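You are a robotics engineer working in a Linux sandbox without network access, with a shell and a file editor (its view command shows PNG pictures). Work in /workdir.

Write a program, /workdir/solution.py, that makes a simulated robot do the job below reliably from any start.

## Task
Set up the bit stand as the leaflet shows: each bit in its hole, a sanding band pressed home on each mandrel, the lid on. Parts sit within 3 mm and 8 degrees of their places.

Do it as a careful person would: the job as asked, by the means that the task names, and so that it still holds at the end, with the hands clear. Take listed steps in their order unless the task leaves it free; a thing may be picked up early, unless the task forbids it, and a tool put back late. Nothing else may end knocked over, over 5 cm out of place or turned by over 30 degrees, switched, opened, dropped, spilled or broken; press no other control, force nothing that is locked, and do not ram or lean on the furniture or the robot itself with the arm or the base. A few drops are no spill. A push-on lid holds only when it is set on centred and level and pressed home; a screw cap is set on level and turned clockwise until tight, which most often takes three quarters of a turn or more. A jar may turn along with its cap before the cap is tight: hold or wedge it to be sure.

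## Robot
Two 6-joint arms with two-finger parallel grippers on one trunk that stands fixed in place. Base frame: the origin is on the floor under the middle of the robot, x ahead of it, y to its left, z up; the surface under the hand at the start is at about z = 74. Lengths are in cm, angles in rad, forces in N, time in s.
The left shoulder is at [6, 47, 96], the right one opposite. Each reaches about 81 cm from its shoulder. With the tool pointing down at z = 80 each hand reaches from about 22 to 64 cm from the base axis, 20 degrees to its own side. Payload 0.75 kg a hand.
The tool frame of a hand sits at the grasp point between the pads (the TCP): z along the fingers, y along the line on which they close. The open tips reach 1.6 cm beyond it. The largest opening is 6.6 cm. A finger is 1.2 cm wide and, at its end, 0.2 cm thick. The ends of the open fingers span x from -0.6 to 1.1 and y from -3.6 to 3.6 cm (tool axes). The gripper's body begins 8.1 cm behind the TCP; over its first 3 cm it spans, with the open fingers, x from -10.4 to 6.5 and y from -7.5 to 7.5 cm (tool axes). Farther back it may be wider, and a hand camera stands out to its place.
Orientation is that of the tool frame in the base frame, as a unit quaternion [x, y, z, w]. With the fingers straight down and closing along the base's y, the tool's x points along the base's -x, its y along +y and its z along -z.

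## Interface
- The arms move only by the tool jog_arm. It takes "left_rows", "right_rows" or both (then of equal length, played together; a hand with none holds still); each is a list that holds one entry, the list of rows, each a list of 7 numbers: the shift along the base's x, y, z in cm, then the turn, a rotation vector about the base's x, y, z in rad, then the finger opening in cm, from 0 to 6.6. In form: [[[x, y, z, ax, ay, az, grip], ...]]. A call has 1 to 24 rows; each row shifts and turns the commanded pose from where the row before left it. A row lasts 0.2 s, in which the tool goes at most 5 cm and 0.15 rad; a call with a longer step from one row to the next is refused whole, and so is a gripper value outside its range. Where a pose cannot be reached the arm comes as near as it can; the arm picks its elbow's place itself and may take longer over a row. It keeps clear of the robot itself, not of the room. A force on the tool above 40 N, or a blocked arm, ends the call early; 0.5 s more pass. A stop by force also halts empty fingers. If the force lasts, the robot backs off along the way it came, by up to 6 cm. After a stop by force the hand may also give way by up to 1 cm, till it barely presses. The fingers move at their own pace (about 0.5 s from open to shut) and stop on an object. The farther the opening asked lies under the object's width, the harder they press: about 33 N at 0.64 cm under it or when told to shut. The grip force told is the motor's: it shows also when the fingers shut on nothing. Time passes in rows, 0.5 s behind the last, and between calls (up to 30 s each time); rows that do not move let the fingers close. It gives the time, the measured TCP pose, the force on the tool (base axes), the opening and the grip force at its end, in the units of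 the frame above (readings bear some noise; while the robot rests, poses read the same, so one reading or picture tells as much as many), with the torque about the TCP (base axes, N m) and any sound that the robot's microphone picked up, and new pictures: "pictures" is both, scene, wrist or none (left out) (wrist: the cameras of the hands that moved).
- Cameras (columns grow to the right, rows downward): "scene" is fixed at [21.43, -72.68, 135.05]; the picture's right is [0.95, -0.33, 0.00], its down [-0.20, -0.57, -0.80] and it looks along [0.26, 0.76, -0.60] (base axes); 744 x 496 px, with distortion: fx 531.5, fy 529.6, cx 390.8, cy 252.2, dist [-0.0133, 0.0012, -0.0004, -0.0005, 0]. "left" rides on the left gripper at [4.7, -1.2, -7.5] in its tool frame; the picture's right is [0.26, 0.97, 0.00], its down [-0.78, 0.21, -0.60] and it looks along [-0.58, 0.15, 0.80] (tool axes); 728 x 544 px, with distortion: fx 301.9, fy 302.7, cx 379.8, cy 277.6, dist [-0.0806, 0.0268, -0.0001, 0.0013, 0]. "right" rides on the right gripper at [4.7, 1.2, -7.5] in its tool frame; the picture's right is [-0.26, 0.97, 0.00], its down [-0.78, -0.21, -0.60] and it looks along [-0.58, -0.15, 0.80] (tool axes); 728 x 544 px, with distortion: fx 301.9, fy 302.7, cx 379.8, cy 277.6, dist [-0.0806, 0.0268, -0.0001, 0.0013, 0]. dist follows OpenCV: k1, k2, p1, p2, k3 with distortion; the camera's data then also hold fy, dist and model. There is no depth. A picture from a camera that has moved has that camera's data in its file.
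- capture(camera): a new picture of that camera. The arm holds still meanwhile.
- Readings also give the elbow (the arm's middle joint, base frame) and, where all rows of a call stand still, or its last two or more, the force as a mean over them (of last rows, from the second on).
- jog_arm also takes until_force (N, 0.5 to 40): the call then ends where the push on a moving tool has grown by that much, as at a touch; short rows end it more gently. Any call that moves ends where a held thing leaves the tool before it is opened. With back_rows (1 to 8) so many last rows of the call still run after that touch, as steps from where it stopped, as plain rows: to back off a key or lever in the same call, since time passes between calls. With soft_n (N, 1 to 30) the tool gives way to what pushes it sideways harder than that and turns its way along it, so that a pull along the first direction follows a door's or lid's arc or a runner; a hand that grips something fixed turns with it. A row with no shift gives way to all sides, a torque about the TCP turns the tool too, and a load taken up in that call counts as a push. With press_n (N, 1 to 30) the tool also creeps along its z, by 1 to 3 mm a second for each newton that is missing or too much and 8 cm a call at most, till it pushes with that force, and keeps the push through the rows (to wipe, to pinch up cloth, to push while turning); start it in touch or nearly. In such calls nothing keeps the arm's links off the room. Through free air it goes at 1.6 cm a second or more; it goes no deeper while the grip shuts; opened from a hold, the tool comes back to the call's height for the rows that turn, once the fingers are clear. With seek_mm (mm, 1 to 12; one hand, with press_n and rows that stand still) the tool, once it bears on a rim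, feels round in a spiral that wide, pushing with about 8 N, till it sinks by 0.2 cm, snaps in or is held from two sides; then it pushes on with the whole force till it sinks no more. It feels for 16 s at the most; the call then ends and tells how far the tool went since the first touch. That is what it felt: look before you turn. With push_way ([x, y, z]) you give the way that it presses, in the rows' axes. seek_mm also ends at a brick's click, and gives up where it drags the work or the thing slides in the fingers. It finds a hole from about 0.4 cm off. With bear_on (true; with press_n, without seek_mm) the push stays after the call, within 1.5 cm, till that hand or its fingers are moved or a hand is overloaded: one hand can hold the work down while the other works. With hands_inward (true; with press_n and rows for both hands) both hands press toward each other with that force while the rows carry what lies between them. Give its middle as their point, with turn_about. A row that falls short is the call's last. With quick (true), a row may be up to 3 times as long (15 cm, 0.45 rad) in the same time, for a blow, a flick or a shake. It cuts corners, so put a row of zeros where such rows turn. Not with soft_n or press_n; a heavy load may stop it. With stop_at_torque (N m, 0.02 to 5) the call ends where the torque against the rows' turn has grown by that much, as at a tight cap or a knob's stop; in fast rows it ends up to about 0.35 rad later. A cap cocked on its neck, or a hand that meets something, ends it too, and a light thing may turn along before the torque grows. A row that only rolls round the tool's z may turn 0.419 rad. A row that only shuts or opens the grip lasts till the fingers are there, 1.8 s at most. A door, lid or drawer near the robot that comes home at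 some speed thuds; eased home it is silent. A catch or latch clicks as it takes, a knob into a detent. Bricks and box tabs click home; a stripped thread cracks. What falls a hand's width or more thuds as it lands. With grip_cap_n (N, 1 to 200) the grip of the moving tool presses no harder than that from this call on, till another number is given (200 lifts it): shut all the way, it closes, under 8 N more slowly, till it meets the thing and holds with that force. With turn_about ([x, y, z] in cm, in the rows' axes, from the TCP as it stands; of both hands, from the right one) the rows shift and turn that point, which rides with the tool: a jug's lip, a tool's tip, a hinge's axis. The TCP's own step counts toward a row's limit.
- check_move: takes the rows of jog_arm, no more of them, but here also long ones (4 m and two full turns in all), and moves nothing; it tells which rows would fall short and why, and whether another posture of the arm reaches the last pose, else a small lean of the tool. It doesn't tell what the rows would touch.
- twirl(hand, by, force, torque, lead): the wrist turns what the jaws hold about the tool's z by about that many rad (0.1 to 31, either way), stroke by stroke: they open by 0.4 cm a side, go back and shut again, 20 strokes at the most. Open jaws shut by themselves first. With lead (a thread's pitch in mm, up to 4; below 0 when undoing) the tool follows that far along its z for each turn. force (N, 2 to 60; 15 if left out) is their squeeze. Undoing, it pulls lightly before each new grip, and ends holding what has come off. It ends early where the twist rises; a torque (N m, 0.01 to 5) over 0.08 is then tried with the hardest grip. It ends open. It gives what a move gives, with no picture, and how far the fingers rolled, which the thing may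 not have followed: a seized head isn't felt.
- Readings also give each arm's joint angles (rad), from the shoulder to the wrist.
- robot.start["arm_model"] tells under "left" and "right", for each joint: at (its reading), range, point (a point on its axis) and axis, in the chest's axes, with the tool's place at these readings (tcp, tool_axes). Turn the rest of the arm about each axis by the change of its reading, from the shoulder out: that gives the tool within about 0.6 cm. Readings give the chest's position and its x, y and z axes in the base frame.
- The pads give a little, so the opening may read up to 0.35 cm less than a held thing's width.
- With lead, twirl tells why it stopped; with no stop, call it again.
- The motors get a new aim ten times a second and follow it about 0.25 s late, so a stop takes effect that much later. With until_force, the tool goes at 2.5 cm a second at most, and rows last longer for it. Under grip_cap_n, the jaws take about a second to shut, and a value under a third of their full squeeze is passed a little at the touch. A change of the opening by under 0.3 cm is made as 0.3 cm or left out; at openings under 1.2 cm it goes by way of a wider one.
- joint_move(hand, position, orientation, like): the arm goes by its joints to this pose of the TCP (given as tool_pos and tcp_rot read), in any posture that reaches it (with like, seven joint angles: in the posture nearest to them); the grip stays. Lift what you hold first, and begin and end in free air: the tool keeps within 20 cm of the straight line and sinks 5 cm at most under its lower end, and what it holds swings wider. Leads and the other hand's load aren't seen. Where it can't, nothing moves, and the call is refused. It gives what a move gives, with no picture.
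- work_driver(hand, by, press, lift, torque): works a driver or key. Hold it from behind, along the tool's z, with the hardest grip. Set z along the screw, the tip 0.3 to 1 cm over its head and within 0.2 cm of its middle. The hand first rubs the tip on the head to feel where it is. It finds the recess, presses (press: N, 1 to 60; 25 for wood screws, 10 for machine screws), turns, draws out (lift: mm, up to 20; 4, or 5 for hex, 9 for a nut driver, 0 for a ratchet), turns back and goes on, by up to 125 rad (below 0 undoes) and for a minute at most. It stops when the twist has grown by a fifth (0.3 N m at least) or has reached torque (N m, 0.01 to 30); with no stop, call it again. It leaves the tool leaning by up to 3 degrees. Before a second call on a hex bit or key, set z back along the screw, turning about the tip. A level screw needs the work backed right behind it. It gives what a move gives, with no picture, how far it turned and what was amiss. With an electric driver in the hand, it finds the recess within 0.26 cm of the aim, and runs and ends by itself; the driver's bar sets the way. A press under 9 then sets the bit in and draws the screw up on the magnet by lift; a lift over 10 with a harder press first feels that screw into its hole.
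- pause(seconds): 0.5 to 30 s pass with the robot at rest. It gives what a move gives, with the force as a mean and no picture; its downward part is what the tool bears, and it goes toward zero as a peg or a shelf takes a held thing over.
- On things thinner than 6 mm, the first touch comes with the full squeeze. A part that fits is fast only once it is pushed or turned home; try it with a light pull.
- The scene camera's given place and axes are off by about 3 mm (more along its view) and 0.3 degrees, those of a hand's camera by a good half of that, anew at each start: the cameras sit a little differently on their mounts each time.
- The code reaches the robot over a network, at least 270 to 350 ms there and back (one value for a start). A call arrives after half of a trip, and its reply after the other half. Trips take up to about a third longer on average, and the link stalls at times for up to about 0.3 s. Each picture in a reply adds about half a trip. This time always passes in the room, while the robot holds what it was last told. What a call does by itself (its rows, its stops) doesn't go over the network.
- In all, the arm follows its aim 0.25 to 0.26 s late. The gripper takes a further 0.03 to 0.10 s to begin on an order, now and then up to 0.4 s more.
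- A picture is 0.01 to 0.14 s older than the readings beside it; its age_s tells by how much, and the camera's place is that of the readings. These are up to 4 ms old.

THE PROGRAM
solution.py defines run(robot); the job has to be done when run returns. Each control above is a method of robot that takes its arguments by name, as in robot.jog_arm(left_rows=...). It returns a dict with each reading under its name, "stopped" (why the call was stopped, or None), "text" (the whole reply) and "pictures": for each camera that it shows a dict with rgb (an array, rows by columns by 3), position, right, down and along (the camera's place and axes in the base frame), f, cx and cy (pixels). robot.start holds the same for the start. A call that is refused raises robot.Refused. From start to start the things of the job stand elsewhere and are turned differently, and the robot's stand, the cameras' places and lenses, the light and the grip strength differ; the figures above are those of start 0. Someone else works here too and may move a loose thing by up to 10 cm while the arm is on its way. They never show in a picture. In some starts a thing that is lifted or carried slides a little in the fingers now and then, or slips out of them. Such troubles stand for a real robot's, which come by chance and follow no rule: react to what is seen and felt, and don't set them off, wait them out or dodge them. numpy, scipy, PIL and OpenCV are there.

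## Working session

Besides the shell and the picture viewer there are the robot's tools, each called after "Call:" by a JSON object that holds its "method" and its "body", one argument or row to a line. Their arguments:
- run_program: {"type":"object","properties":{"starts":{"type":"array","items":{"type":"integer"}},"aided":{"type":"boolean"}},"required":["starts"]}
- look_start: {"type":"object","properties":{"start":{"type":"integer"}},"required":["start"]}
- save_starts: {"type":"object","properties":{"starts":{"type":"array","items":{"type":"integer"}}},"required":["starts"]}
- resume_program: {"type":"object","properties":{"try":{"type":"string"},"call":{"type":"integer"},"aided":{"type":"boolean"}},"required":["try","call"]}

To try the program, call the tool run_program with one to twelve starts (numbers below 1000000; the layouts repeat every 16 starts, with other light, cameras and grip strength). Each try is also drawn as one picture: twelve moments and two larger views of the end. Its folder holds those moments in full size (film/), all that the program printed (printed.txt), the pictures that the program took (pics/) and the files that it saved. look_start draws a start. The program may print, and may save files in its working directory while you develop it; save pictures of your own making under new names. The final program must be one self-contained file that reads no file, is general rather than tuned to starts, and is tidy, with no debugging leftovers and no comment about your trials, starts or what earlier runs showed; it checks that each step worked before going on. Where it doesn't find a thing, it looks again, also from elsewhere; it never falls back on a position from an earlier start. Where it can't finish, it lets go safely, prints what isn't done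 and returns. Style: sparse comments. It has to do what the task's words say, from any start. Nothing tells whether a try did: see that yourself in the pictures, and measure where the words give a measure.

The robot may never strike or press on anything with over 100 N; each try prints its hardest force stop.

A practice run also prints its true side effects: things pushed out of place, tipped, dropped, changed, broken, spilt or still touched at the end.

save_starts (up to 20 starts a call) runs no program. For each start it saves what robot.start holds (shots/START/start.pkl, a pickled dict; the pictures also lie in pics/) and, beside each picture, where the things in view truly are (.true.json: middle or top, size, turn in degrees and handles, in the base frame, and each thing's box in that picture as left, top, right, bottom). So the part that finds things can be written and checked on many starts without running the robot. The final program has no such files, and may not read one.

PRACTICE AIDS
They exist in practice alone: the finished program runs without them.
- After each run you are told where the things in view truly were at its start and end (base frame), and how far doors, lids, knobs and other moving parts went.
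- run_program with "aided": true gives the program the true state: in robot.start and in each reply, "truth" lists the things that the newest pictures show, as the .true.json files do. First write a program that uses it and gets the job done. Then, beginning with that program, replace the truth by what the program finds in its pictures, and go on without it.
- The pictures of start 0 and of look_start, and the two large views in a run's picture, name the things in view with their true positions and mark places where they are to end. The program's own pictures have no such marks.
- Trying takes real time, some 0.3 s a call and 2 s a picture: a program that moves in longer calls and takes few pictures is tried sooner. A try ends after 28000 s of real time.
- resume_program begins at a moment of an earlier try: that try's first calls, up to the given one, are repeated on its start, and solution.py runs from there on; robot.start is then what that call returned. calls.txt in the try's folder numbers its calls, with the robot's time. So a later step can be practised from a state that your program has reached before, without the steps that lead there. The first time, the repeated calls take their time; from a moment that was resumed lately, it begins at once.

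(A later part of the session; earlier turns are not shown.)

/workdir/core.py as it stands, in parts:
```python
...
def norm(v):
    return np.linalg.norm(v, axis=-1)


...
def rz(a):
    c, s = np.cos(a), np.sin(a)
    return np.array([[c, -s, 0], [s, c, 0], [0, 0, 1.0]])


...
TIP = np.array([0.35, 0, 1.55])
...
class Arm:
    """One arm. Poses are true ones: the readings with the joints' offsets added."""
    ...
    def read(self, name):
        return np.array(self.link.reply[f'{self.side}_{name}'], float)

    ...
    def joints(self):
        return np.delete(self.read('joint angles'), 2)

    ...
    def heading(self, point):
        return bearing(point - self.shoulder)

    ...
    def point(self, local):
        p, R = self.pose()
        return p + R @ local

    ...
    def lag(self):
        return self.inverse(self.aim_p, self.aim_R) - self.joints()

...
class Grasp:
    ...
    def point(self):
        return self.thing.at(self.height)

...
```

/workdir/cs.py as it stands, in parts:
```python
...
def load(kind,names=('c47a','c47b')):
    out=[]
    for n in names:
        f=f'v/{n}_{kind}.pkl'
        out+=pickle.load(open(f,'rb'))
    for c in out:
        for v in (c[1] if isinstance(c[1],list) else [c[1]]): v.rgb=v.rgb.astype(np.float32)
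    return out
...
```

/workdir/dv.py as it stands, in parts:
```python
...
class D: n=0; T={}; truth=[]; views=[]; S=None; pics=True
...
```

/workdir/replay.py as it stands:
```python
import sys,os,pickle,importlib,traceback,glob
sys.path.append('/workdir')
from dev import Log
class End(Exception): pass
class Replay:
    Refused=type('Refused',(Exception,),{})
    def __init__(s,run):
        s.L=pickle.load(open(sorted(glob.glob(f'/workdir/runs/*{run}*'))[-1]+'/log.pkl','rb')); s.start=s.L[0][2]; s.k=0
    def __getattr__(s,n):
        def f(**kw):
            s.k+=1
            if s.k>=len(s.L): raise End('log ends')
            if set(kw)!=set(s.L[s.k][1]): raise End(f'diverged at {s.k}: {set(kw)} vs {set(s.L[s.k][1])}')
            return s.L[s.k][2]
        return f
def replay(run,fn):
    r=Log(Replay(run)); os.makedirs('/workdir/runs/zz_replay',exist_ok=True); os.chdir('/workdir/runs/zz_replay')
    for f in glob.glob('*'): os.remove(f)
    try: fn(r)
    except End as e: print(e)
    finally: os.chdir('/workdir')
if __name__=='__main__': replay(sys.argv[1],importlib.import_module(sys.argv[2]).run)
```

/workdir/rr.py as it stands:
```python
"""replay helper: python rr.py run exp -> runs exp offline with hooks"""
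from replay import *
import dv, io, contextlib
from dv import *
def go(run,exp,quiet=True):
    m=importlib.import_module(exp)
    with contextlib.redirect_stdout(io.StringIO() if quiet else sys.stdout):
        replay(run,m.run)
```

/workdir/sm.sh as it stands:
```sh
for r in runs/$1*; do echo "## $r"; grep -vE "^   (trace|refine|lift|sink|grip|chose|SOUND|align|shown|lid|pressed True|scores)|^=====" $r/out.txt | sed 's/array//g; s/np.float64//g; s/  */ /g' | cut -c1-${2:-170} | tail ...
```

Call:
{"method": "run_program", "body": {
  "starts": [0,1,3,2,4,5,6,7,8],
  "aided": true
}}

```text
start 0: the program ran to its end; ended at 726 s after 367 calls; force stops 0; side effects: none; picture: runs/048_start0/film.png
truly, at the start (base frame, cm): bit stand base middle [51.6, 4.8, 75.3], turned 120.0 degrees; ceramic flame bit middle [51.1, 24.9, 77.1], turned -92.0 degrees; carbide barrel bit middle [47.3, 32.2, 77.0], turned -92.0 degrees; silicone polisher bit middle [46.9, 21.5, 77.2], turned -92.0 degrees; nylon brush bit middle [51.1, 28.5, 77.1], turned -92.0 degrees; band mandrel middle [47.2, 28.6, 77.0], turned -92.0 degrees; band mandrel middle [47.1, 25.0, 77.0], turned -92.0 degrees; band mandrel middle [51.3, 32.1, 77.0], turned -92.0 degrees; band mandrel middle [50.9, 21.3, 77.0], turned -92.0 degrees; bit stand lid middle [49.9, -31.1, 77.7], turned -84.0 degrees; brown sanding band middle [47.4, -9.2, 74.4], turned -19.0 degrees; yellow sanding band middle [56.0, -18.5, 74.4], turned 22.0 degrees; pink sanding band middle [39.5, -38.1, 75.2], turned 148.0 degrees; blue sanding band middle [63.1, -10.9, 74.4], turned -5.0 degrees; bit board middle [49.1, 26.8, 75.2], turned -92.0 degrees; band board middle [46.9, -31.4, 74.6], turned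 -84.0 degrees
truly, at the end (base frame, cm): bit stand base middle [51.6, 4.8, 75.3], turned 120.0 degrees; ceramic flame bit middle [42.2, 0.7, 74.2], turned -166.0 degrees; carbide barrel bit middle [41.3, 21.2, 74.3], turned 127.0 degrees; silicone polisher bit middle [36.5, 3.2, 74.5], turned 46.0 degrees; nylon brush bit middle [36.6, 19.5, 74.3], turned -169.0 degrees; band mandrel middle [33.6, 22.1, 74.4], turned -165.0 degrees; band mandrel middle [45.0, 16.4, 74.4], turned -93.0 degrees; band mandrel middle [53.3, 14.9, 79.4], turned -95.0 degrees; band mandrel middle [48.2, 8.4, 79.1], turned -126.0 degrees; bit stand lid middle [49.9, -31.1, 77.7], turned -84.0 degrees; brown sanding band middle [47.4, -9.2, 74.4], turned -19.0 degrees; yellow sanding band middle [56.0, -18.5, 74.4], turned 22.0 degrees; pink sanding band middle [39.5, -38.1, 75.2], turned 148.0 degrees; blue sanding band middle [63.1, -10.9, 74.4], turned -5.0 degrees; bit board middle [50.9, 9.6, 77.6], turned -95.0 degrees; band board middle [46.9, -31.4, 74.6], turned -84.0 degrees

start 1: the program ran to its end; ended at 781 s after 387 calls; force stops 0; side effects: none; picture: runs/048_start1/film.png
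truly, at the start (base frame, cm): bit stand base middle [45.7, 3.4, 75.3], turned 119.0 degrees; ceramic flame bit middle [52.6, 30.5, 77.1], turned -84.0 degrees; carbide barrel bit middle [47.8, 37.2, 77.0], turned -84.0 degrees; silicone polisher bit middle [48.9, 26.5, 77.2], turned -84.0 degrees; nylon brush bit middle [52.1, 34.1, 77.1], turned -84.0 degrees; band mandrel middle [48.2, 33.6, 77.0], turned -84.0 degrees; band mandrel middle [48.6, 30.1, 77.0], turned -84.0 degrees; band mandrel middle [51.8, 37.6, 77.0], turned -84.0 degrees; band mandrel middle [53.0, 26.9, 77.0], turned -84.0 degrees; bit stand lid middle [53.6, -24.8, 77.7], turned 75.0 degrees; brown sanding band middle [57.4, -7.3, 74.4], turned 48.0 degrees; yellow sanding band middle [45.9, -9.4, 74.4], turned 26.0 degrees; pink sanding band middle [33.9, -7.6, 74.4], turned -2.0 degrees; blue sanding band middle [30.9, -34.2, 74.4], turned -70.0 degrees; band board middle [51.0, -21.8, 74.6], turned -90.0 degrees; bit board middle [50.4, 32.1, 75.2], turned -84.0 degrees
truly, at the end (base frame, cm): bit stand base middle [45.7, 3.4, 75.3], turned 119.0 degrees; ceramic flame bit middle [34.3, -3.3, 74.2], turned 48.0 degrees; carbide barrel bit middle [47.6, 37.3, 77.0], turned -85.0 degrees; silicone polisher bit middle [37.5, 7.7, 74.5], turned -170.0 degrees; nylon brush bit middle [36.1, 19.4, 74.3], turned -8.0 degrees; band mandrel middle [39.1, -1.3, 74.4], turned 12.0 degrees; band mandrel middle [40.1, 11.3, 74.4], turned 54.0 degrees; band mandrel middle [57.8, 36.2, 74.4], turned 97.0 degrees; band mandrel middle [42.8, 8.9, 77.0], turned -179.0 degrees; bit stand lid middle [53.6, -24.8, 77.7], turned 75.0 degrees; brown sanding band middle [57.4, -7.3, 74.4], turned 48.0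 degrees; yellow sanding band middle [45.9, -9.4, 74.4], turned 26.0 degrees; pink sanding band middle [33.9, -7.6, 74.4], turned -2.0 degrees; blue sanding band middle [30.9, -34.2, 74.4], turned -70.0 degrees; bit board middle [50.1, 32.1, 75.2], turned -84.0 degrees; band board middle [51.0, -21.8, 74.6], turned -90.0 degrees

start 3: the program ran to its end; ended at 787 s after 413 calls; force stops 0; side effects: none; picture: runs/048_start3/film.png
truly, at the start (base frame, cm): bit stand base middle [50.9, 5.3, 75.3], turned -91.0 degrees; ceramic flame bit middle [52.2, 24.4, 77.1], turned -106.0 degrees; carbide barrel bit middle [50.4, 32.4, 77.0], turned -106.0 degrees; silicone polisher bit middle [47.4, 22.0, 77.2], turned -106.0 degrees; nylon brush bit middle [53.2, 27.9, 77.1], turned -106.0 degrees; band mandrel middle [49.4, 28.9, 77.0], turned -106.0 degrees; band mandrel middle [48.4, 25.4, 77.0], turned -106.0 degrees; band mandrel middle [54.2, 31.3, 77.0], turned -106.0 degrees; band mandrel middle [51.3, 20.9, 77.0], turned -106.0 degrees; bit stand lid middle [53.9, -20.9, 77.7], turned 61.0 degrees; brown sanding band middle [55.2, -40.5, 74.4], turned 70.0 degrees; yellow sanding band middle [41.3, 0.1, 74.4], turned -133.0 degrees; pink sanding band middle [44.5, -7.6, 74.4], turned -68.0 degrees; blue sanding band middle [50.3, -36.0, 74.4], turned 80.0 degrees; band board middle [50.1, -25.3, 74.6], turned -95.0 degrees; bit board middle [50.8, 26.6, 75.2], turned -106.0 degrees
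truly, at the end (base frame, cm): bit stand base middle [50.9, 5.3, 75.3], turned -91.0 degrees; ceramic flame bit middle [36.5, 26.2, 74.2], turned -94.0 degrees; carbide barrel bit middle [36.8, 11.9, 74.3], turned 71.0 degrees; silicone polisher bit middle [32.1, 3.5, 74.5], turned -157.0 degrees; nylon brush bit middle [33.8, 5.4, 74.3], turned -155.0 degrees; band mandrel middle [34.6, 12.3, 74.4], turned 12.0 degrees; band mandrel middle [33.0, 8.8, 74.4], turned -77.0 degrees; band mandrel middle [38.1, 7.4, 74.4], turned -82.0 degrees; band mandrel middle [45.8, 6.1, 74.4], turned -167.0 degrees; bit stand lid middle [53.9, -20.9, 77.7], turned 61.0 degrees; brown sanding band middle [55.2, -40.5, 74.4], turned 70.0 degrees; yellow sanding band middle [41.3, 0.1, 74.4], turned -133.0 degrees; pink sanding band middle [44.5, -7.6, 74.4], turned -68.0 degrees; blue sanding band middle [50.3, -36.0, 74.4], turned 80.0 degrees; bit board middle [50.7, 26.8, 75.2], turned -106.0 degrees; band board middle [50.1, -25.3, 74.6], turned -95.0 degrees

start 2: the program ran to its end; ended at 3617 s after 2448 calls; force stops 0; side effects: none; picture: runs/048_start2/film.png
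truly, at the start (base frame, cm): bit stand base middle [53.4, 8.6, 75.3], turned -123.0 degrees; ceramic flame bit middle [56.7, 31.0, 77.1], turned -91.0 degrees; carbide barrel bit middle [52.8, 38.3, 77.0], turned -91.0 degrees; silicone polisher bit middle [52.6, 27.5, 77.2], turned -91.0 degrees; nylon brush bit middle [56.7, 34.6, 77.1], turned -91.0 degrees; band mandrel middle [52.8, 34.7, 77.0], turned -91.0 degrees; band mandrel middle [52.7, 31.1, 77.0], turned -91.0 degrees; band mandrel middle [56.8, 38.2, 77.0], turned -91.0 degrees; band mandrel middle [56.6, 27.4, 77.0], turned -91.0 degrees; bit stand lid middle [60.1, -15.4, 77.7], turned 64.0 degrees; brown sanding band middle [39.1, -13.8, 74.4], turned -52.0 degrees; yellow sanding band middle [48.4, -38.5, 74.4], turned -68.0 degrees; pink sanding band middle [48.7, -18.6, 75.2], turned 170.0 degrees; blue sanding band middle [36.2, -7.1, 74.4], turned 115.0 degrees; band board middle [56.0, -21.8, 74.6], turned -90.0 degrees; bit board middle [54.7, 32.8, 75.2], turned -91.0 degrees
truly, at the end (base frame, cm): bit stand base middle [53.2, 8.9, 75.3], turned -121.0 degrees; ceramic flame bit middle [54.4, 14.1, 77.1], turned -109.0 degrees; carbide barrel bit middle [52.6, 11.2, 77.0], turned -117.0 degrees; silicone polisher bit middle [50.8, 8.3, 77.1], turned -101.0 degrees; nylon brush bit middle [49.1, 5.3, 77.1], turned -110.0 degrees; band mandrel middle [55.5, 9.5, 77.0], turned -88.0 degrees; band mandrel middle [57.2, 12.4, 77.0], turned -47.0 degrees; band mandrel middle [52.0, 3.7, 77.0], turned -85.0 degrees; band mandrel middle [53.7, 6.6, 77.0], turned -106.0 degrees; bit stand lid middle [53.3, 8.9, 78.8], turned 59.0 degrees; brown sanding band middle [57.2, 12.3, 78.3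], turned 100.0 degrees; yellow sanding band middle [55.4, 9.4, 78.3], turned -3.0 degrees; pink sanding band middle [53.7, 6.6, 78.3], turned -49.0 degrees; blue sanding band middle [52.0, 3.8, 78.3], turned 122.0 degrees; bit board middle [54.1, 32.9, 75.2], turned -93.0 degrees; band board middle [56.0, -21.8, 74.6], turned -90.0 degrees

start 4: the program ran to its end; ended at 2425 s after 1437 calls; force stops 0; side effects: none; picture: runs/048_start4/film.png
truly, at the start (base frame, cm): bit stand base middle [51.6, 6.6, 75.3], turned -157.0 degrees; ceramic flame bit middle [53.8, 29.4, 77.1], turned -104.0 degrees; carbide barrel bit middle [51.6, 37.3, 77.0], turned -104.0 degrees; silicone polisher bit middle [49.0, 26.9, 77.2], turned -104.0 degrees; nylon brush bit middle [54.6, 32.9, 77.1], turned -104.0 degrees; band mandrel middle [50.8, 33.8, 77.0], turned -104.0 degrees; band mandrel middle [49.9, 30.3, 77.0], turned -104.0 degrees; band mandrel middle [55.5, 36.3, 77.0], turned -104.0 degrees; band mandrel middle [52.9, 25.9, 77.0], turned -104.0 degrees; bit stand lid middle [52.2, -27.1, 77.7], turned -91.0 degrees; brown sanding band middle [51.0, -6.4, 74.4], turned 117.0 degrees; yellow sanding band middle [47.1, -12.9, 74.4], turned -86.0 degrees; pink sanding band middle [32.2, -5.5, 74.4], turned -166.0 degrees; blue sanding band middle [36.6, -5.9, 74.4], turned -120.0 degrees; bit board middle [52.3, 31.6, 75.2], turned -104.0 degrees; bit stand leaflet middle [76.8, 9.4, 87.3], turned -93.0 degrees
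truly, at the end (base frame, cm): bit stand base middle [51.6, 6.6, 75.3], turned -157.0 degrees; ceramic flame bit middle [53.6, 29.4, 77.1], turned -104.0 degrees; carbide barrel bit middle [51.5, 37.4, 77.0], turned -104.0 degrees; silicone polisher bit middle [48.9, 26.9, 77.1], turned -104.0 degrees; nylon brush bit middle [54.4, 33.0, 77.1], turned -104.0 degrees; band mandrel middle [55.4, 36.4, 77.0], turned -104.0 degrees; bit stand lid middle [52.2, -27.1, 77.7], turned -91.0 degrees; brown sanding band middle [51.0, -6.4, 74.4], turned 117.0 degrees; yellow sanding band middle [47.1, -12.9, 74.4], turned -86.0 degrees; pink sanding band middle [32.2, -5.5, 74.4], turned -166.0 degrees; blue sanding band middle [36.6, -5.9, 74.4], turned -120.0 degrees; band board middle [49.2, -27.1, 74.6], turned -91.0 degrees; bit board middle [52.1, 31.7, 75.2], turned -104.0 degrees

start 5: the program ran to its end; ended at 2517 s after 1538 calls; force stops 0; side effects: none; picture: runs/048_start5/film.png
truly, at the start (base frame, cm): bit stand base middle [48.2, 2.4, 75.3], turned -34.0 degrees; ceramic flame bit middle [52.9, 24.8, 77.1], turned -81.0 degrees; carbide barrel bit middle [47.7, 31.3, 77.0], turned -81.0 degrees; silicone polisher bit middle [49.5, 20.7, 77.2], turned -81.0 degrees; nylon brush bit middle [52.2, 28.4, 77.1], turned -81.0 degrees; band mandrel middle [48.3, 27.7, 77.0], turned -81.0 degrees; band mandrel middle [48.9, 24.2, 77.0], turned -81.0 degrees; band mandrel middle [51.7, 31.9, 77.0], turned -81.0 degrees; band mandrel middle [53.5, 21.3, 77.0], turned -81.0 degrees; bit stand lid middle [52.7, -32.0, 77.7], turned -97.0 degrees; brown sanding band middle [35.3, -10.2, 74.4], turned 22.0 degrees; yellow sanding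 band middle [52.7, -19.7, 75.2], turned 103.0 degrees; pink sanding band middle [42.8, -21.1, 75.2], turned -142.0 degrees; blue sanding band middle [48.8, -11.1, 74.4], turned 46.0 degrees; bit board middle [50.6, 26.3, 75.2], turned -81.0 degrees; band board middle [48.8, -27.6, 74.6], turned -85.0 degrees
truly, at the end (base frame, cm): bit stand base middle [48.1, 2.3, 75.3], turned -34.0 degrees; ceramic flame bit middle [52.8, 24.9, 77.1], turned -80.0 degrees; carbide barrel bit middle [47.6, 31.3, 77.0], turned -80.0 degrees; silicone polisher bit middle [49.5, 20.6, 77.1], turned -80.0 degrees; nylon brush bit middle [52.2, 28.4, 77.1], turned -80.0 degrees; band mandrel middle [46.9, 3.7, 77.0], turned -61.0 degrees; band mandrel middle [44.8, 6.6, 77.0], turned -96.0 degrees; band mandrel middle [53.3, 0.8, 77.0], turned -70.0 degrees; band mandrel middle [50.5, 2.8, 77.0], turned -91.0 degrees; bit stand lid middle [52.5, -32.0, 77.7], turned -97.0 degrees; brown sanding band middle [44.8, 6.7, 78.3], turned 126.0 degrees; yellow sanding band middle [47.6, 4.7, 77.2], turned 60.0 degrees; pink sanding band middle [42.8, -21.2, 75.2], turned -142.0 degrees; blue sanding band middle [48.8, -11.1, 74.4], turned 46.0 degrees; band board middle [48.8, -27.6, 74.6], turned -85.0 degrees; bit board middle [50.5, 26.3, 75.2], turned -80.0 degrees

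start 6: the program ran to its end; ended at 3673 s after 2546 calls; force stops 0; side effects: none; picture: runs/048_start6/film.png
truly, at the start (base frame, cm): bit stand base middle [48.1, 2.4, 75.3], turned 8.0 degrees; ceramic flame bit middle [51.7, 25.7, 77.1], turned -81.0 degrees; carbide barrel bit middle [46.6, 32.2, 77.0], turned -81.0 degrees; silicone polisher bit middle [48.2, 21.5, 77.2], turned -81.0 degrees; nylon brush bit middle [51.0, 29.3, 77.1], turned -81.0 degrees; band mandrel middle [47.1, 28.6, 77.0], turned -81.0 degrees; band mandrel middle [47.7, 25.0, 77.0], turned -81.0 degrees; band mandrel middle [50.5, 32.8, 77.0], turned -81.0 degrees; band mandrel middle [52.2, 22.1, 77.0], turned -81.0 degrees; bit stand lid middle [53.3, -26.4, 77.7], turned -88.0 degrees; brown sanding band middle [43.1, -39.6, 74.4], turned 111.0 degrees; yellow sanding band middle [46.9, -17.7, 75.2], turned -7.0 degrees; pink sanding band middle [43.2, -16.0, 74.6], turned -2.0 degrees; blue sanding band middle [51.4, -11.8, 74.4], turned 26.0 degrees; band board middle [50.3, -26.5, 74.6], turned -88.0 degrees; bit board middle [49.4, 27.1, 75.2], turned -81.0 degrees
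truly, at the end (base frame, cm): bit stand base middle [48.0, 2.4, 75.3], turned 8.0 degrees; ceramic flame bit middle [43.3, 0.0, 77.1], turned -101.0 degrees; carbide barrel bit middle [46.6, 0.5, 77.0], turned -64.0 degrees; silicone polisher bit middle [50.0, 0.9, 77.1], turned -72.0 degrees; nylon brush bit middle [53.3, 1.4, 77.1], turned -70.0 degrees; band mandrel middle [46.1, 3.9, 77.0], turned -79.0 degrees; band mandrel middle [42.7, 3.3, 77.0], turned -97.0 degrees; band mandrel middle [52.8, 4.8, 77.0], turned -139.0 degrees; band mandrel middle [49.4, 4.2, 77.0], turned -89.0 degrees; bit stand lid middle [48.1, 2.5, 78.8], turned 8.0 degrees; brown sanding band middle [42.7, 3.3, 78.3], turned 95.0 degrees; yellow sanding band middle [46.1, 3.9, 78.3], turned 94.0 degrees; pink sanding band middle [49.4, 4.2, 78.3], turned -35.0 degrees; blue sanding band middle [52.8, 4.9, 78.3], turned 137.0 degrees; bit board middle [49.2, 27.3, 75.2], turned -80.0 degrees; band board middle [50.3, -26.5, 74.6], turned -88.0 degrees

start 7: the program ran to its end; ended at 2730 s after 1916 calls; force stops 1, the hardest at 40 N; side effects: none; picture: runs/048_start7/film.png
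truly, at the start (base frame, cm): bit stand base middle [46.6, 13.7, 75.3], turned 139.0 degrees; ceramic flame bit middle [51.3, 33.9, 77.1], turned -97.0 degrees; carbide barrel bit middle [48.1, 41.5, 77.0], turned -97.0 degrees; silicone polisher bit middle [46.8, 30.9, 77.2], turned -97.0 degrees; nylon brush bit middle [51.7, 37.6, 77.1], turned -97.0 degrees; band mandrel middle [47.7, 38.0, 77.0], turned -97.0 degrees; band mandrel middle [47.3, 34.4, 77.0], turned -97.0 degrees; band mandrel middle [52.1, 41.1, 77.0], turned -97.0 degrees; band mandrel middle [50.9, 30.4, 77.0], turned -97.0 degrees; bit stand lid middle [53.4, -22.2, 77.7], turned -62.0 degrees; brown sanding band middle [58.0, 7.2, 74.4], turned -76.0 degrees; yellow sanding band middle [50.2, -1.1, 74.4], turned -91.0 degrees; pink sanding band middle [50.4, 1.8, 74.4], turned 8.0 degrees; blue sanding band middle [54.5, 0.8, 74.4], turned -159.0 degrees; bit board middle [49.5, 35.9, 75.2], turned -97.0 degrees; band board middle [48.7, -17.1, 74.6], turned -92.0 degrees
truly, at the end (base frame, cm): bit stand base middle [46.6, 13.7, 75.3], turned 139.0 degrees; ceramic flame bit middle [51.6, 11.6, 77.1], turned -121.0 degrees; carbide barrel bit middle [49.1, 13.9, 77.0], turned -115.0 degrees; silicone polisher bit middle [46.4, 16.1, 77.1], turned -119.0 degrees; nylon brush bit middle [43.9, 18.3, 77.1], turned -131.0 degrees; band mandrel middle [46.7, 11.4, 77.0], turned -126.0 degrees; band mandrel middle [49.3, 9.1, 77.0], turned -121.0 degrees; band mandrel middle [41.6, 15.8, 77.0], turned -125.0 degrees; band mandrel middle [44.2, 13.6, 77.0], turned -114.0 degrees; bit stand lid middle [46.6, 13.8, 78.8], turned -41.0 degrees; brown sanding band middle [49.3, 9.2, 78.3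], turned 139.0 degrees; yellow sanding band middle [46.7, 11.4, 78.3], turned 168.0 degrees; pink sanding band middle [44.2, 13.6, 78.3], turned 84.0 degrees; blue sanding band middle [41.7, 15.9, 78.3], turned 39.0 degrees; bit board middle [49.1, 36.0, 75.2], turned -98.0 degrees; band board middle [48.7, -17.1, 74.6], turned -92.0 degrees

start 8: the program ran to its end; ended at 10924 s after 7198 calls; force stops 0; side effects: none; picture: runs/048_start8/film.png
truly, at the start (base frame, cm): bit stand base middle [51.9, 15.9, 75.3], turned 145.0 degrees; ceramic flame bit middle [55.0, 34.8, 77.1], turned -96.0 degrees; silicone polisher bit middle [50.6, 31.7, 77.2], turned -96.0 degrees; nylon brush bit middle [55.4, 38.4, 77.1], turned -96.0 degrees; band mandrel middle [51.4, 38.8, 77.0], turned -96.0 degrees; band mandrel middle [51.1, 35.2, 77.0], turned -96.0 degrees; band mandrel middle [55.8, 42.0, 77.0], turned -96.0 degrees; band mandrel middle [54.7, 31.2, 77.0], turned -96.0 degrees; bit stand lid middle [54.1, -13.8, 77.7], turned 72.0 degrees; brown sanding band middle [55.3, 4.1, 74.4], turned 74.0 degrees; yellow sanding band middle [43.3, -1.4, 74.4], turned 123.0 degrees; pink sanding band middle [46.0, -19.2, 75.2], turned -109.0 degrees; blue sanding band middle [49.8, 0.1, 74.4], turned -86.0 degrees; band board middle [51.0, -16.8, 74.6], turned -90.0 degrees; bit board middle [53.2, 36.8, 75.2], turned -96.0 degrees
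truly, at the end (base frame, cm): bit stand base middle [51.9, 15.9, 75.3], turned 145.0 degrees; ceramic flame bit middle [54.8, 34.8, 77.1], turned -95.0 degrees; silicone polisher bit middle [50.5, 31.6, 77.1], turned -95.0 degrees; nylon brush bit middle [55.1, 38.5, 77.1], turned -95.0 degrees; band mandrel middle [52.3, 13.5, 77.0], turned -118.0 degrees; band mandrel middle [46.8, 17.5, 77.0], turned -139.0 degrees; band mandrel middle [40.1, 6.2, 74.4], turned 105.0 degrees; bit stand lid middle [54.1, -13.8, 77.7], turned 72.0 degrees; yellow sanding band middle [52.3, 13.5, 78.3], turned 94.0 degrees; pink sanding band middle [49.1, 15.5, 77.2], turned 77.0 degrees; blue sanding band middle [49.8, 0.1, 74.4], turned -86.0 degrees; bit board middle [53.0, 36.8, 75.2], turned -95.0 degrees; band board middle [51.0, -16.8, 74.6], turned -90.0 degrees
```

```bash
cd /workdir; for s in 2 6 7 4 5; do sh sm.sh 048_start$s 150 14; done; grep -E "fail|dropped|NOT" runs/048_start[013]/out.txt | cut -c6-120 | grep -v "dropped.*None"
```

```text
## runs/048_start2
 pressed False left tilt 1.15 under free 2.8 [3, 6, 6, 7, 7, 11, 13, 16, 17, 18, 21, 21, 23, 23, 17, 12, 7, 5, 3] lat [-1.4, 0.1]
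 NOT registered left base #89
 NOT registered left base #91
 NOT registered left base #119
 pressed False left tilt 1.17 under free 3.5 [5, 8, 10, 11, 14, 15, 16, 20, 20, 22, 22, 16, 10, 6, 5] lat [2.6, -1.5]
 NOT registered left base #140
 NOT registered left base #142
 NOT registered left base #143
 pressed False left tilt 1.16 under free 3.0 [5, 6, 8, 8, 11, 12, 14, 15, 16, 21, 21, 23, 23, 19, 12, 8, 4, 4] lat [-1.4, 1.3]
 NOT registered left base #180
 NOT registered left base #181
 pressed False right tilt 1.18 under free 3.1 [7, 10, 10, 14, 16, 16, 16, 20, 20, 23, 24, 19, 13, 9, 6] lat [0.3, -0.6]
 pressed False right tilt 0.83 under free -0.3 [6, 10, 10, 12, 12, 6, 4] lat [-3.2, -3.7]
The bit stand is set up.
===== lid call 2344 t 3462 real 1496 cpu 102
## runs/048_start6
 pressed False right tilt 1.17 under free 2.3 [6, 7, 9, 12, 14, 15, 17, 19, 20, 22, 22, 18, 12, 8, 3] lat [0.8, 0.1]
 STOP stopped in row 1 (left hand): the held thing left the tool; the commanded pose is now the measured one
Trying again: the yellow band has slipped out of the fingers.
 pressed False right tilt 1.16 under free 2.3 [6, 4, 6, 8, 10, 11, 11, 16, 19, 20, 21, 24, 24, 16, 9, 8, 4, 3] lat [-4.0, -3.2]
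 pressed False right tilt 0.52 under free -0.2 [7, 9, 12, 14, 13, 7, 5] lat [-2.0, -1.1]
The bit stand is set up.
===== lid call 2442 t 3514 real 1494 cpu 59
## runs/048_start7
 STOP stopped in row 1 (left hand): the force on the tool passed its limit at 40 N (the readings are from after the stop); the commanded pose is now t
 pressed False right tilt 0.82 under free -1.3 [10, 12, 12, 12, 13, 7, 3] lat [1.3, 1.1]
 NOT registered right base #174
 NOT registered right base #175
The bit stand is set up.
===== lid call 1807 t 2567 real 1153 cpu 47
## runs/048_start4
 NOT registered left base #148
 NOT registered left base #149
 NOT registered left base #151
 NOT registered left base #152
Trying again: the mandrel does not go into its hole.
Trying again: the mandrel is not in its place.
Trying again: the mandrel is not to be seen well.
Trying again: the mandrel is not to be seen well.
Trying again: the mandrel is not to be seen well.
Trying again: the mandrel is not to be seen well.
Trying again: the mandrel is not to be seen well.
Trying again: the mandrel is not to be seen well.
Stopping: the mandrel is not to be seen well.
Not done: mandrel, mandrel, brown, yellow, pink, blue, flame, carbide, polisher, brush, lid.
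===== mandrel call 1419 t 2357 real 1133 cpu 113
## runs/048_start5
 NOT registered right base #163
Trying again: the yellow band is not where it was.
Trying again: the yellow band is not where it was.
 NOT registered right base #166
Trying again: the yellow band is not where it was.
 NOT registered right base #168
Trying again: the yellow band is not where it was.
Trying again: the yellow band is not where it was.
Trying again: the yellow band is not where it was.
Trying again: the yellow band is not where it was.
 NOT registered right base #173
Trying again: the yellow band is not where it was.
Stopping: the yellow band is not where it was.
Not done: yellow, pink, blue, flame, carbide, polisher, brush, lid.
===== yellow call 1525 t 2480 real 1042 cpu 53
048_start0/out.txt:dropped mandrel [36. 14. 78.] thud
048_start0/out.txt: NOT registered left board #16
048_start0/out.txt:fail mandrel Trouble('the board has moved')
048_start0/out.txt:    except Exception as e: print('fail',name,repr(e)); S.recover()
048_start1/out.txt:dropped mandrel [42. 20. 78.] thud
048_start1/out.txt:fail carbide Trouble('the carbide is not where it was')
048_start3/out.txt:dropped mandrel [36. 14. 78.] thud
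048_start3/out.txt:dropped mandrel [50.91  5.28 79.  ] thud
```

```bash
cd /workdir && f(){ sed 's/array//g; s/np.float64//g; s/  */ /g' | cut -c1-150; }; echo "--- 0"; grep -n "NOT registered left board" -B17 runs/048_start0/out.txt | f; echo "--- 1"; grep -n "fail carbide" -B5 runs/048_start1/out.txt | f; echo "--- 7"; grep -n "STOP" -B7 -A4 runs/048_start7/out.txt | f; echo "--- 6"; grep -n "STOP" -B8 -A3 runs/048_start6/out.txt | f; echo "--- 4"; grep -vE "^   (lift|sink|refine|grip)" runs/048_start4/out.txt | f | awk '{k=$1$2$3; if(k!=p)print; p=k}' | head -20
```

```text
--- 0
71- lift 2.2 [ 0.51 0.03 22.15]
72- SOUND ['heard: thud']
73- grip 1.6 {} 1.54 0.1
74-dropped mandrel [36. 14. 78.] thud
75- lift 3.0 [ 0.62 -0.22 27.84]
76- chose mandrel left direct tilt 0.36 open 2.0 at [50.81 21.62 75. ] call 309
77- refine mandrel 0.69 axis [ 0.05 -0.04 1. ] t [-5.37 -1.99 1. ] #15
78- sink True [-0.29 -0.15 -0.86] push 0.9 calls 12
79- sink True [-0.02 -0.24 -0.53] push -0.4 calls 5
80- grip 0 {'grip_cap_n': 12} 0.49 13.7
81- grip 0 {'grip_cap_n': 12} 0.49 13.5
82- grip 0 {'grip_cap_n': 200} 0.46 33.6
83- lift 2.2 [ 1.54 1.18 21.92]
84- grip 1.6 {} 1.57 0.0
85-dropped mandrel [51.42 5. 79. ] None
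86- lift 3.0 [ 0.22 -0.71 30.79]
87- chose mandrel left direct tilt 0.52 open 2.0 at [51.09 32.43 75. ] call 348
88: NOT registered left board #16
--- 1
29- grip 1.6 {} 1.56 0.0
30-dropped flame [36. -4. 78.] None
31- lift 3.0 [-0. 0.55 34.18]
32- chose carbide left direct tilt 0.20 open 2.0 at [47.17 37.03 75. ] call 154
33- refine carbide 0.24 axis [-0.01 0.01 1. ] t [5.41 1.99 1. ] #11
34:fail carbide Trouble('the carbide is not where it was')
--- 7
256- sink True [-0.07 -0.01 0.24] push 0.4 calls 11
257- trace blue band 1.00 -0.06 axis [-0.21 0.98 0. ] mid [45.39 -4.29 74.41] None [([45.7, -3.8, 74.4], 90, -167.0)] #110
258- sink False [ 0.99 -0.3 11.13] push 4.2 calls 8
259- trace blue band 1.00 0.14 axis [-0.22 0.97 0. ] mid [45.33 -4.07 74.41] None [([45.7, -3.8, 74.4], 90, -167.0)] #111
260- lift 1.9 [-0.03 -0.53 18.05]
261- sink False [ 0.72 -0.22 10.04] push 8.6 calls 12
262- trace blue band 1.00 0.19 axis [-0.22 0.98 0. ] mid [45.31 -4.01 74.41] None [([45.7, -3.8, 74.4], 90, -167.0)] #112
263: STOP stopped in row 1 (left hand): the force on the tool passed its limit at 40 N (the readings are from after the stop); the commanded pose is n
264- grip 0 {'grip_cap_n': 24} 0.77 4.9
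265- lift 2.2 [ 0.23 -0.2 20.56]
266- refine blue band 0.85 axis [ 0.02 -0.01 1. ] t [-0. -0.01 1.75] ('R', ([ 0.73, -0. , -0.69]), 'w', 0.74, 'true', [([41.5, 16.0, 81.9], 3)]) #113
267- refine mandrel 0.59 axis [ 0.04 -0.02 1. ] t [5.13 1.71 1. ] #114
--- 6
249- lift 1.9 [-0.87 0.16 17.9 ]
250- sink False [-0.07 0.87 9.83] push 7.9 calls 9
251- trace yellow band 1.00 0.11 axis [0.86 0.5 0. ] mid [38.29 9.1 74.41] None [([38.1, 8.8, 74.4], 90, 120.0)] #101
252- grip 0 {'grip_cap_n': 24} 0.51 25.2
253- lift 2.2 [-0.26 -0.71 22.48]
254- refine yellow band 0.71 axis [-0.05 0.23 0.97] t [-0.05 0.01 2.26] ('R', ([ 0.56, -0. , -0.83]), 'w', 0.31, 'true', [([45.8, 4.2, 81.5], 14)]) #1
255- refine mandrel 0.87 axis [0. 0.02 1. ] t [-1.7 1.68 1. ] #103
256- lift 1.3 [ 0.76 -0.27 12.44]
257: STOP stopped in row 1 (left hand): the held thing left the tool; the commanded pose is now the measured one
258- sink False [-1.53 0.59 0.01] push -0.6 calls 10
259-Trying again: the yellow band has slipped out of the fingers.
260- lift 4.0 [ 0.19 0.33 40.14]
--- 4
 trace brown band 0.38 0.01 axis [0. 0. 1.] mid [50.54 -6.55 74.63] None [([51.0, -6.4, 74.4], 90, 117.0)] #1
 trace pink band 0.46 -0.01 axis [0. 0. 1.] mid [32.02 -5.26 74.63] None [([32.2, -5.5, 74.4], 90, -166.0)] #3
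 trace blue band 0.43 -0.01 axis [0. 0. 1.] mid [36.52 -5.45 74.63] None [([36.6, -5.9, 74.4], 90, -120.0)] #5
 trace yellow band 0.25 0.02 axis [0. 0. 1.] mid [ 46.61 -12.54 74.63] None [([47.1, -12.9, 74.4], 90, -86.0)] #7
===== mandrel call 77 t 270 real 101 cpu 7
 chose mandrel left direct tilt 0.52 open 2.0 at [49.66 30.24 75. ] call 77
 shown mandrel True left #13
===== mandrel call 145 t 370 real 150 cpu 9
 chose mandrel left direct tilt 0.52 open 2.0 at [50.53 33.72 75. ] call 145
 shown mandrel True left #19
===== mandrel call 245 t 503 real 222 cpu 12
 chose mandrel left direct tilt 0.36 open 2.0 at [52.64 25.8 75. ] call 245
 NOT registered left base #28
Trying again: the mandrel does not go into its hole.
===== mandrel call 1050 t 1572 real 776 cpu 47
 shown mandrel False left #162
Trying again: the mandrel is not in its place.
===== mandrel call 1263 t 1870 real 918 cpu 54
 trace mandrel band 0.00 0.00 axis [0. 0. 1.] mid [ 49.19 -22.69 75.43] tray [] #167
Trying again: the mandrel is not to be seen well.
```

```bash
cd /workdir && f(){ sed 's/array//g; s/np.float64//g; s/  */ /g' | cut -c1-130; }; for s in 5 8 2 6; do echo "--- $s"; grep -A12 "pressed False.*tilt 1.1" runs/048_start$s/out.txt | grep -vE "pressed|^--" | awk '/chose/{printf "\n"; on=1} on{printf "%s |", $0} /lift 2.2/{on=0}' | sed 's/  */ /g; s/[a-z]* band//g; s/push//g; s/calls [0-9]*//g; s/{.grip_cap_n.: 24}//; s/open 2.0 at \[[^]]*\]//; s/sink True//g' | cut -c1-330; done; echo; sh sm.sh 048_start8 100 400 | grep -v "NOT reg" | uniq -c | head -20
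```

```text
--- 5

 chose  right staged tilt 0.76  call 887 | align  1.00 [-0.17 0.62 0.61] #73 |  [ 1.37 1.25 -0.42]  -0.2  | align  1.00 [-0.02 0.08 0.28] #74 |  [ 0.54 -1.39 -1.42]  0.4  | grip 0  0.75 21.8 | lift 2.2 [ 3.88 -0.14 24.24] |
--- 8

 chose  left staged tilt 0.76  call 824 | align  0.98 [-0.73 -0.17 1.48] #65 |  [ 0.86 0.24 -0.55]  0.4  | align  1.00 [-0.03 0.02 0.75] #66 |  [ 0.65 -1.03 -0.27]  0.7  | grip 0  0.74 23.8 | lift 2.2 [ 0.41 -0.79 22.08] |
 chose  left staged tilt 0.76  call 1398 | align  0.94 [0.1 0.51 0.1 ] #144 |  [-0.33 0.98 -1.39]  -0.9  | align  0.94 [-0.28 -0.06 -0.05] #145 |  [-2.18 1.73 0.33]  0.5  | grip 0  0.73 23.0 | lift 2.2 [ 0.81 -3.52 23.82] |
--- 2

 chose  left staged tilt 0.76  call 769 | align  1.00 [-1. 1.86 0.37] #70 |  [ 1.61 0.43 -0.69]  0.7  | align  1.00 [ 0.11 -0.39 0.49] #71 |  [ 0.2 -0.15 0.27]  -0.5  | grip 0  0.73 25.5 | lift 2.2 [ 2.34 1.16 23.23] |
 chose  left staged tilt 0.76  call 1166 | align  1.00 [0.04 0.76 1.05] #121 |  [ 1.49 -0.62 0.15]  1.4  | align  0.97 [-0.08 -0.41 0.37] #122 |  [-0.19 -0.65 -0.88]  0.8  | grip 0  0.73 23.5 | lift 2.2 [ 1. -1.53 23.88] |
 chose  left staged tilt 0.76  call 1485 | align  0.86 [ 2.05 -0.02 0.22] #162 |  [ 0.01 -0.23 -1.06]  -0.2  | align  0.80 [-0.2 -0.41 -0.65] #163 |  [-2.14 0.69 -2.96]  -0.3  | grip 0  0.73 22.0 | lift 2.2 [ 0.76 -0.44 22.5 ] |
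 chose  right staged tilt 0.76  call 1787 | align  0.98 [-0.32 0.53 1.27] #199 |  [-0.36 -0.35 0.31]  -0.3  | align  1.00 [-0.09 0.03 0.97] #200 |  [-0.2 0.18 0.28]  -0.4  | grip 0  0.73 22.1 | lift 2.2 [ 0.39 0.64 22.6 ] |
--- 6

 chose  right staged tilt 0.76  call 888 | align  0.96 [-1.2 -1.16 -1.75] #90 |  [ 0.8 -0.04 -0.46]  -0.1  | align  0.96 [ 0.55 0.63 -1.6 ] #91 |  [-0.11 0.68 0.18]  0.2  | grip 0  0.71 24.3 | lift 2.2 [ 0.26 -0.1 22.71] |
 chose  right staged tilt 0.84  call 1264 | align  0.98 [ 1.1 -0.28 -0.6 ] #127 |  [ 0.47 0.11 -1.39]  -0.4  | align  0.97 [-0.09 0.64 -0.21] #128 |  [0.1 1.92 0.15]  -0.2  | grip 0  0.71 25.0 | lift 2.2 [ 1.95 2.12 25.66] |

      1 ## runs/048_start8
      1  pressed False left tilt 1.16 under free 2.6 [4, 6, 9, 9, 10, 11, 13, 16, 18, 18, 19, 22, 22, 19, 14
      1  pressed False left tilt 1.15 under free 1.8 [3, 8, 9, 10, 12, 12, 14, 16, 17, 17, 19, 20, 21, 23, 2
      8 Trying again: the pink band does not go home.
      1 Stopping: the pink band does not go home.
      1 Not done: pink, blue, flame, carbide, polisher, brush, lid.
      1 ===== pink call 6496 t 9868 real 4041 cpu 204
```

```bash
cd /workdir && cat > t65.py <<'E'
from rr import *
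import core
D.pics=False; L=[]
_l=Arm.lift
def l(arm,h,step=.5):
    if h!=2.2: return _l(arm,h,step)
    tr=[]; _s=arm.send; p0=arm.point(TIP); q0=arm.joints(); H=rz(arm.heading(p0)); lag0=arm.lag(); f0=arm.read('contact_force')
    def s(*a,**k):
        r=_s(*a,**k); tr.append((arm.point(TIP)-p0)@H*10); return r
    arm.send=s; _l(arm,h,step); del arm.send
    L.append((str(arm.held),step,np.array(tr),arm.side,norm((p0-arm.shoulder)[:2])))
Arm.lift=l
for r in sys.argv[1:]: go(r,'exp20')
pickle.dump(L,open('v/lifts.pkl','wb'))
for n,st,tr,side,lev in L:
    if st==.3 or n=='mandrel': print(n[:4],side[0],'%.0f'%lev,' '.join('(%.1f %.1f %.0f)'%tuple(x) for x in tr[:6]))
E
(python t65.py 048_start2 > v/o1.txt 2>&1 &) ; python t65.py 048_start5 048_start6 | tail -22; sleep 20; cat v/o1.txt | tail -10
```

```text
mand l 48 (0.1 -0.6 0) (-0.2 -0.3 1) (-0.5 -0.4 7) (-0.9 -0.4 11) (-1.3 -0.6 15) (-0.3 -0.8 21)
mand l 46 (-0.0 0.1 0) (-0.1 0.2 2) (-0.1 0.2 7) (0.8 0.2 13) (1.4 0.3 23)
mand l 54 (0.1 0.1 0) (-0.1 0.2 1) (0.4 0.4 5) (0.3 0.1 11) (1.3 0.2 16) (1.3 0.2 23)
mand l 48 (-0.5 0.0 0) (-1.3 0.1 2) (-1.9 0.3 4) (-2.2 -0.1 9) (-0.4 -0.0 14) (0.5 -0.1 22)
yell r 67 (-0.7 0.6 -0) (-1.4 0.4 0) (-1.8 0.5 0) (-2.3 0.9 0) (-2.9 0.8 1) (-2.3 1.2 2)
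mand l 47 (-0.4 0.1 0) (-0.2 0.1 2) (-1.0 0.2 7) (-0.6 0.2 11) (-0.3 0.6 16) (-0.5 0.9 21)
mand l 45 (-0.0 0.3 1) (-0.1 0.3 4) (0.2 0.3 7) (0.6 0.4 14) (0.4 0.5 22)
mand l 52 (0.0 -0.1 0) (0.3 -0.1 2) (0.1 -0.3 7) (0.1 -0.1 11) (1.1 -0.1 17) (0.5 -0.5 23)
mand l 47 (0.0 0.1 0) (0.0 -0.3 3) (-0.4 -0.0 9) (-0.9 0.1 13) (0.7 -0.5 22)
yell r 65 (-1.4 0.1 -0) (-2.1 0.5 -0) (-3.1 0.7 -0) (-3.4 0.9 0) (-0.6 0.7 4) (0.3 0.3 6)
yell r 65 (-1.4 -0.7 0) (-2.2 -0.8 0) (-2.6 -0.8 0) (-2.8 -0.8 1) (-2.0 -0.5 3) (-1.8 -0.0 3)
mand l 49 (-0.4 -0.2 0) (-1.5 -0.5 2) (-2.4 -0.5 6) (-2.8 -0.7 10) (-1.4 -0.8 14) (-0.8 -0.7 22)
mand l 48 (-0.1 0.1 0) (-0.3 0.1 3) (-0.4 0.2 7) (-0.8 -0.1 12) (-3.1 -0.7 15) (-1.9 -0.5 21)
mand l 54 (-0.6 -0.1 0) (-0.6 -0.2 1) (-1.9 -0.2 4) (-1.9 -0.5 7) (-1.0 -0.5 12) (0.3 -0.4 18)
mand l 51 (0.1 -0.1 0) (-1.0 -0.2 2) (-0.8 -0.2 6) (-0.5 -0.2 12) (-0.2 -0.6 16) (0.1 -0.4 21)
brow l 62 (-0.2 0.0 0) (-0.6 -0.0 0) (-1.6 -0.5 0) (-2.6 -0.6 1) (-2.8 -0.5 1) (-2.7 -0.4 2)
yell l 62 (-0.1 0.0 -0) (-0.5 0.2 0) (-1.4 0.4 1) (-2.2 0.5 1) (-3.1 1.0 2) (-3.1 0.8 3)
pink l 62 (-0.7 -0.9 -0) (-1.4 -0.8 -0) (-2.2 -0.6 0) (-2.2 -0.9 1) (-1.7 -0.9 2) (-1.4 -0.9 5)
blue r 69 (-0.4 0.0 -1) (-1.3 0.3 -1) (-1.8 0.3 -2) (-2.3 1.0 -1) (-0.0 1.1 3) (-1.0 -0.0 3)
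```

```bash
cd /workdir && sed -i 's/tr.append((arm.point(TIP)-p0)@H\*10)/tr.append(np.r_[(arm.point(TIP)-p0)@H*10,(arm.joints()-q0)*1e3,(arm.lag()-lag0)*1e3])/; s/^for n,st,tr,side,lev in L:/for n,st,tr,side,lev in []:/; s#v/lifts.pkl#v/lifts%s.pkl'"'"'%sys.argv[1][-1]+'"'"'#' t65.py && (python t65.py 048_start2 > v/o1.txt 2>&1 &) ; python t65.py 048_start5 048_start6 048_start7; sleep 5; cat > t66.py <<'E'
import pickle,glob,numpy as np
np.set_printoptions(precision=0,suppress=True,linewidth=200)
L=[x for f in glob.glob('v/lifts?.pkl') for x in pickle.load(open(f,'rb'))]
for n,st,tr,side,lev in sorted(L,key=lambda x:x[4])[::3]:
    print(n[:4],side[0],'%.0f'%lev,'dq0',tr[0,[4,5,7]],'dq2',tr[2,[4,5,7]],'dqN',tr[-1,[4,5,7]],'lag',np.median(tr[-3:,9:],axis=0))
E
python t66.py
```

```text
brow r 34 dq0 [0. 0. 0.] dq2 [-7.  7. 18.] dqN [-35. -18.  72.] lag [  3. -37.  -8.   4.  13.   4.]
mand l 43 dq0 [0. 0. 2.] dq2 [-19.  -2.  23.] dqN [-52.  -9.  63.] lag [  2. -26. -12. -10.  13.  12.]
yell r 44 dq0 [0. 0. 3.] dq2 [-11.  -2.  38.] dqN [-44. -30.  99.] lag [-15. -33.  -3.  -2.  -1.  -2.]
mand l 46 dq0 [ 2. -2.  3.] dq2 [-14.  -5.  23.] dqN [-47. -14.  57.] lag [  1. -27.  -4.   9.  10.  -8.]
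mand l 47 dq0 [0. 0. 3.] dq2 [-21.   0.  20.] dqN [-49. -13.  54.] lag [ -2. -25.  -6.  17.   5. -18.]
pink l 47 dq0 [ 0. -1.  0.] dq2 [-4.  4. 10.] dqN [-27. -24.  64.] lag [ -2. -35.  -6.   5.  13.   8.]
brow r 47 dq0 [0. 0. 0.] dq2 [-7.  1. 10.] dqN [-49. -16.  47.] lag [  3. -33.  -7.   1.   8.   2.]
mand l 48 dq0 [0. 0. 2.] dq2 [-20.   0.  11.] dqN [-53.  -9.  49.] lag [ -5. -24. -12.  -1.  14.  -5.]
pink r 48 dq0 [-1.  0.  0.] dq2 [-19.   5.  12.] dqN [-59.   5.  33.] lag [  1. -23.  -3. -18.   8.  19.]
mand l 49 dq0 [-2.  0.  0.] dq2 [-17.   0.  21.] dqN [-47. -19.  66.] lag [ -1. -24. -15.  -6.   5.   6.]
poli l 50 dq0 [ 0. -2.  5.] dq2 [-7. -7. 33.] dqN [-41. -26.  85.] lag [ -1. -30.  -8.  -1.  -0.   1.]
yell l 50 dq0 [0. 2. 0.] dq2 [-14.   9. -21.] dqN [-76.  -5. -69.] lag [ -1. -36.  -9.   9.  -5.  -9.]
mand l 51 dq0 [ 0. -2.  0.] dq2 [-12.  -7.  26.] dqN [-40. -18.  66.] lag [ -3. -26.  -9.  12.   7. -14.]
pink r 52 dq0 [0. 0. 0.] dq2 [-7.  5.  4.] dqN [-47. -16.  35.] lag [ -4. -37.  -5. -10.   9.  14.]
yell r 52 dq0 [1. 0. 4.] dq2 [-2.  0. 14.] dqN [-34. -16.  51.] lag [ -5. -35.  -1.   1.   6.  -6.]
lid r 53 dq0 [-2.  0. -1.] dq2 [-16.   3. -14.] dqN [-61. -21. -17.] lag [  1. -32. -11.  -8.  -4.   9.]
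yell r 54 dq0 [-2.  3.  2.] dq2 [-16.  10. -19.] dqN [-70. -21. -82.] lag [ -7. -40. -17. -12.   0.   7.]
brow r 57 dq0 [ 0. -2. -2.] dq2 [-10.   7.  -7.] dqN [-55. -14.  -9.] lag [ -4. -38.  -1.  -0.   5.  -3.]
yell l 59 dq0 [ 0. -1.  3.] dq2 [ 0. -1. 17.] dqN [-14. -57.  99.] lag [  8. -46.  -9.   8.   8.  -1.]
brow l 62 dq0 [0. 0. 0.] dq2 [-2.  2.  3.] dqN [-35. -35.  56.] lag [ -5. -35. -13.  19.   3. -20.]
yell r 63 dq0 [0. 0. 0.] dq2 [-6.  7.  5.] dqN [-27. -40.  68.] lag [  8. -40. -10.  -5.  10.   3.]
yell r 65 dq0 [-1.  1.  5.] dq2 [-5.  3. 12.] dqN [-36. -28.  65.] lag [ -6. -35. -13.  14.   4. -18.]
brow l 66 dq0 [0. 0. 0.] dq2 [-2.  4.  7.] dqN [-20. -49.  85.] lag [ -3. -45.  -7. -12.   8.  23.]
blue r 68 dq0 [-2.  0.  0.] dq2 [-8.  4. 17.] dqN [-31. -42.  84.] lag [ -1. -41.  -2. -15.  -4.  17.]
```

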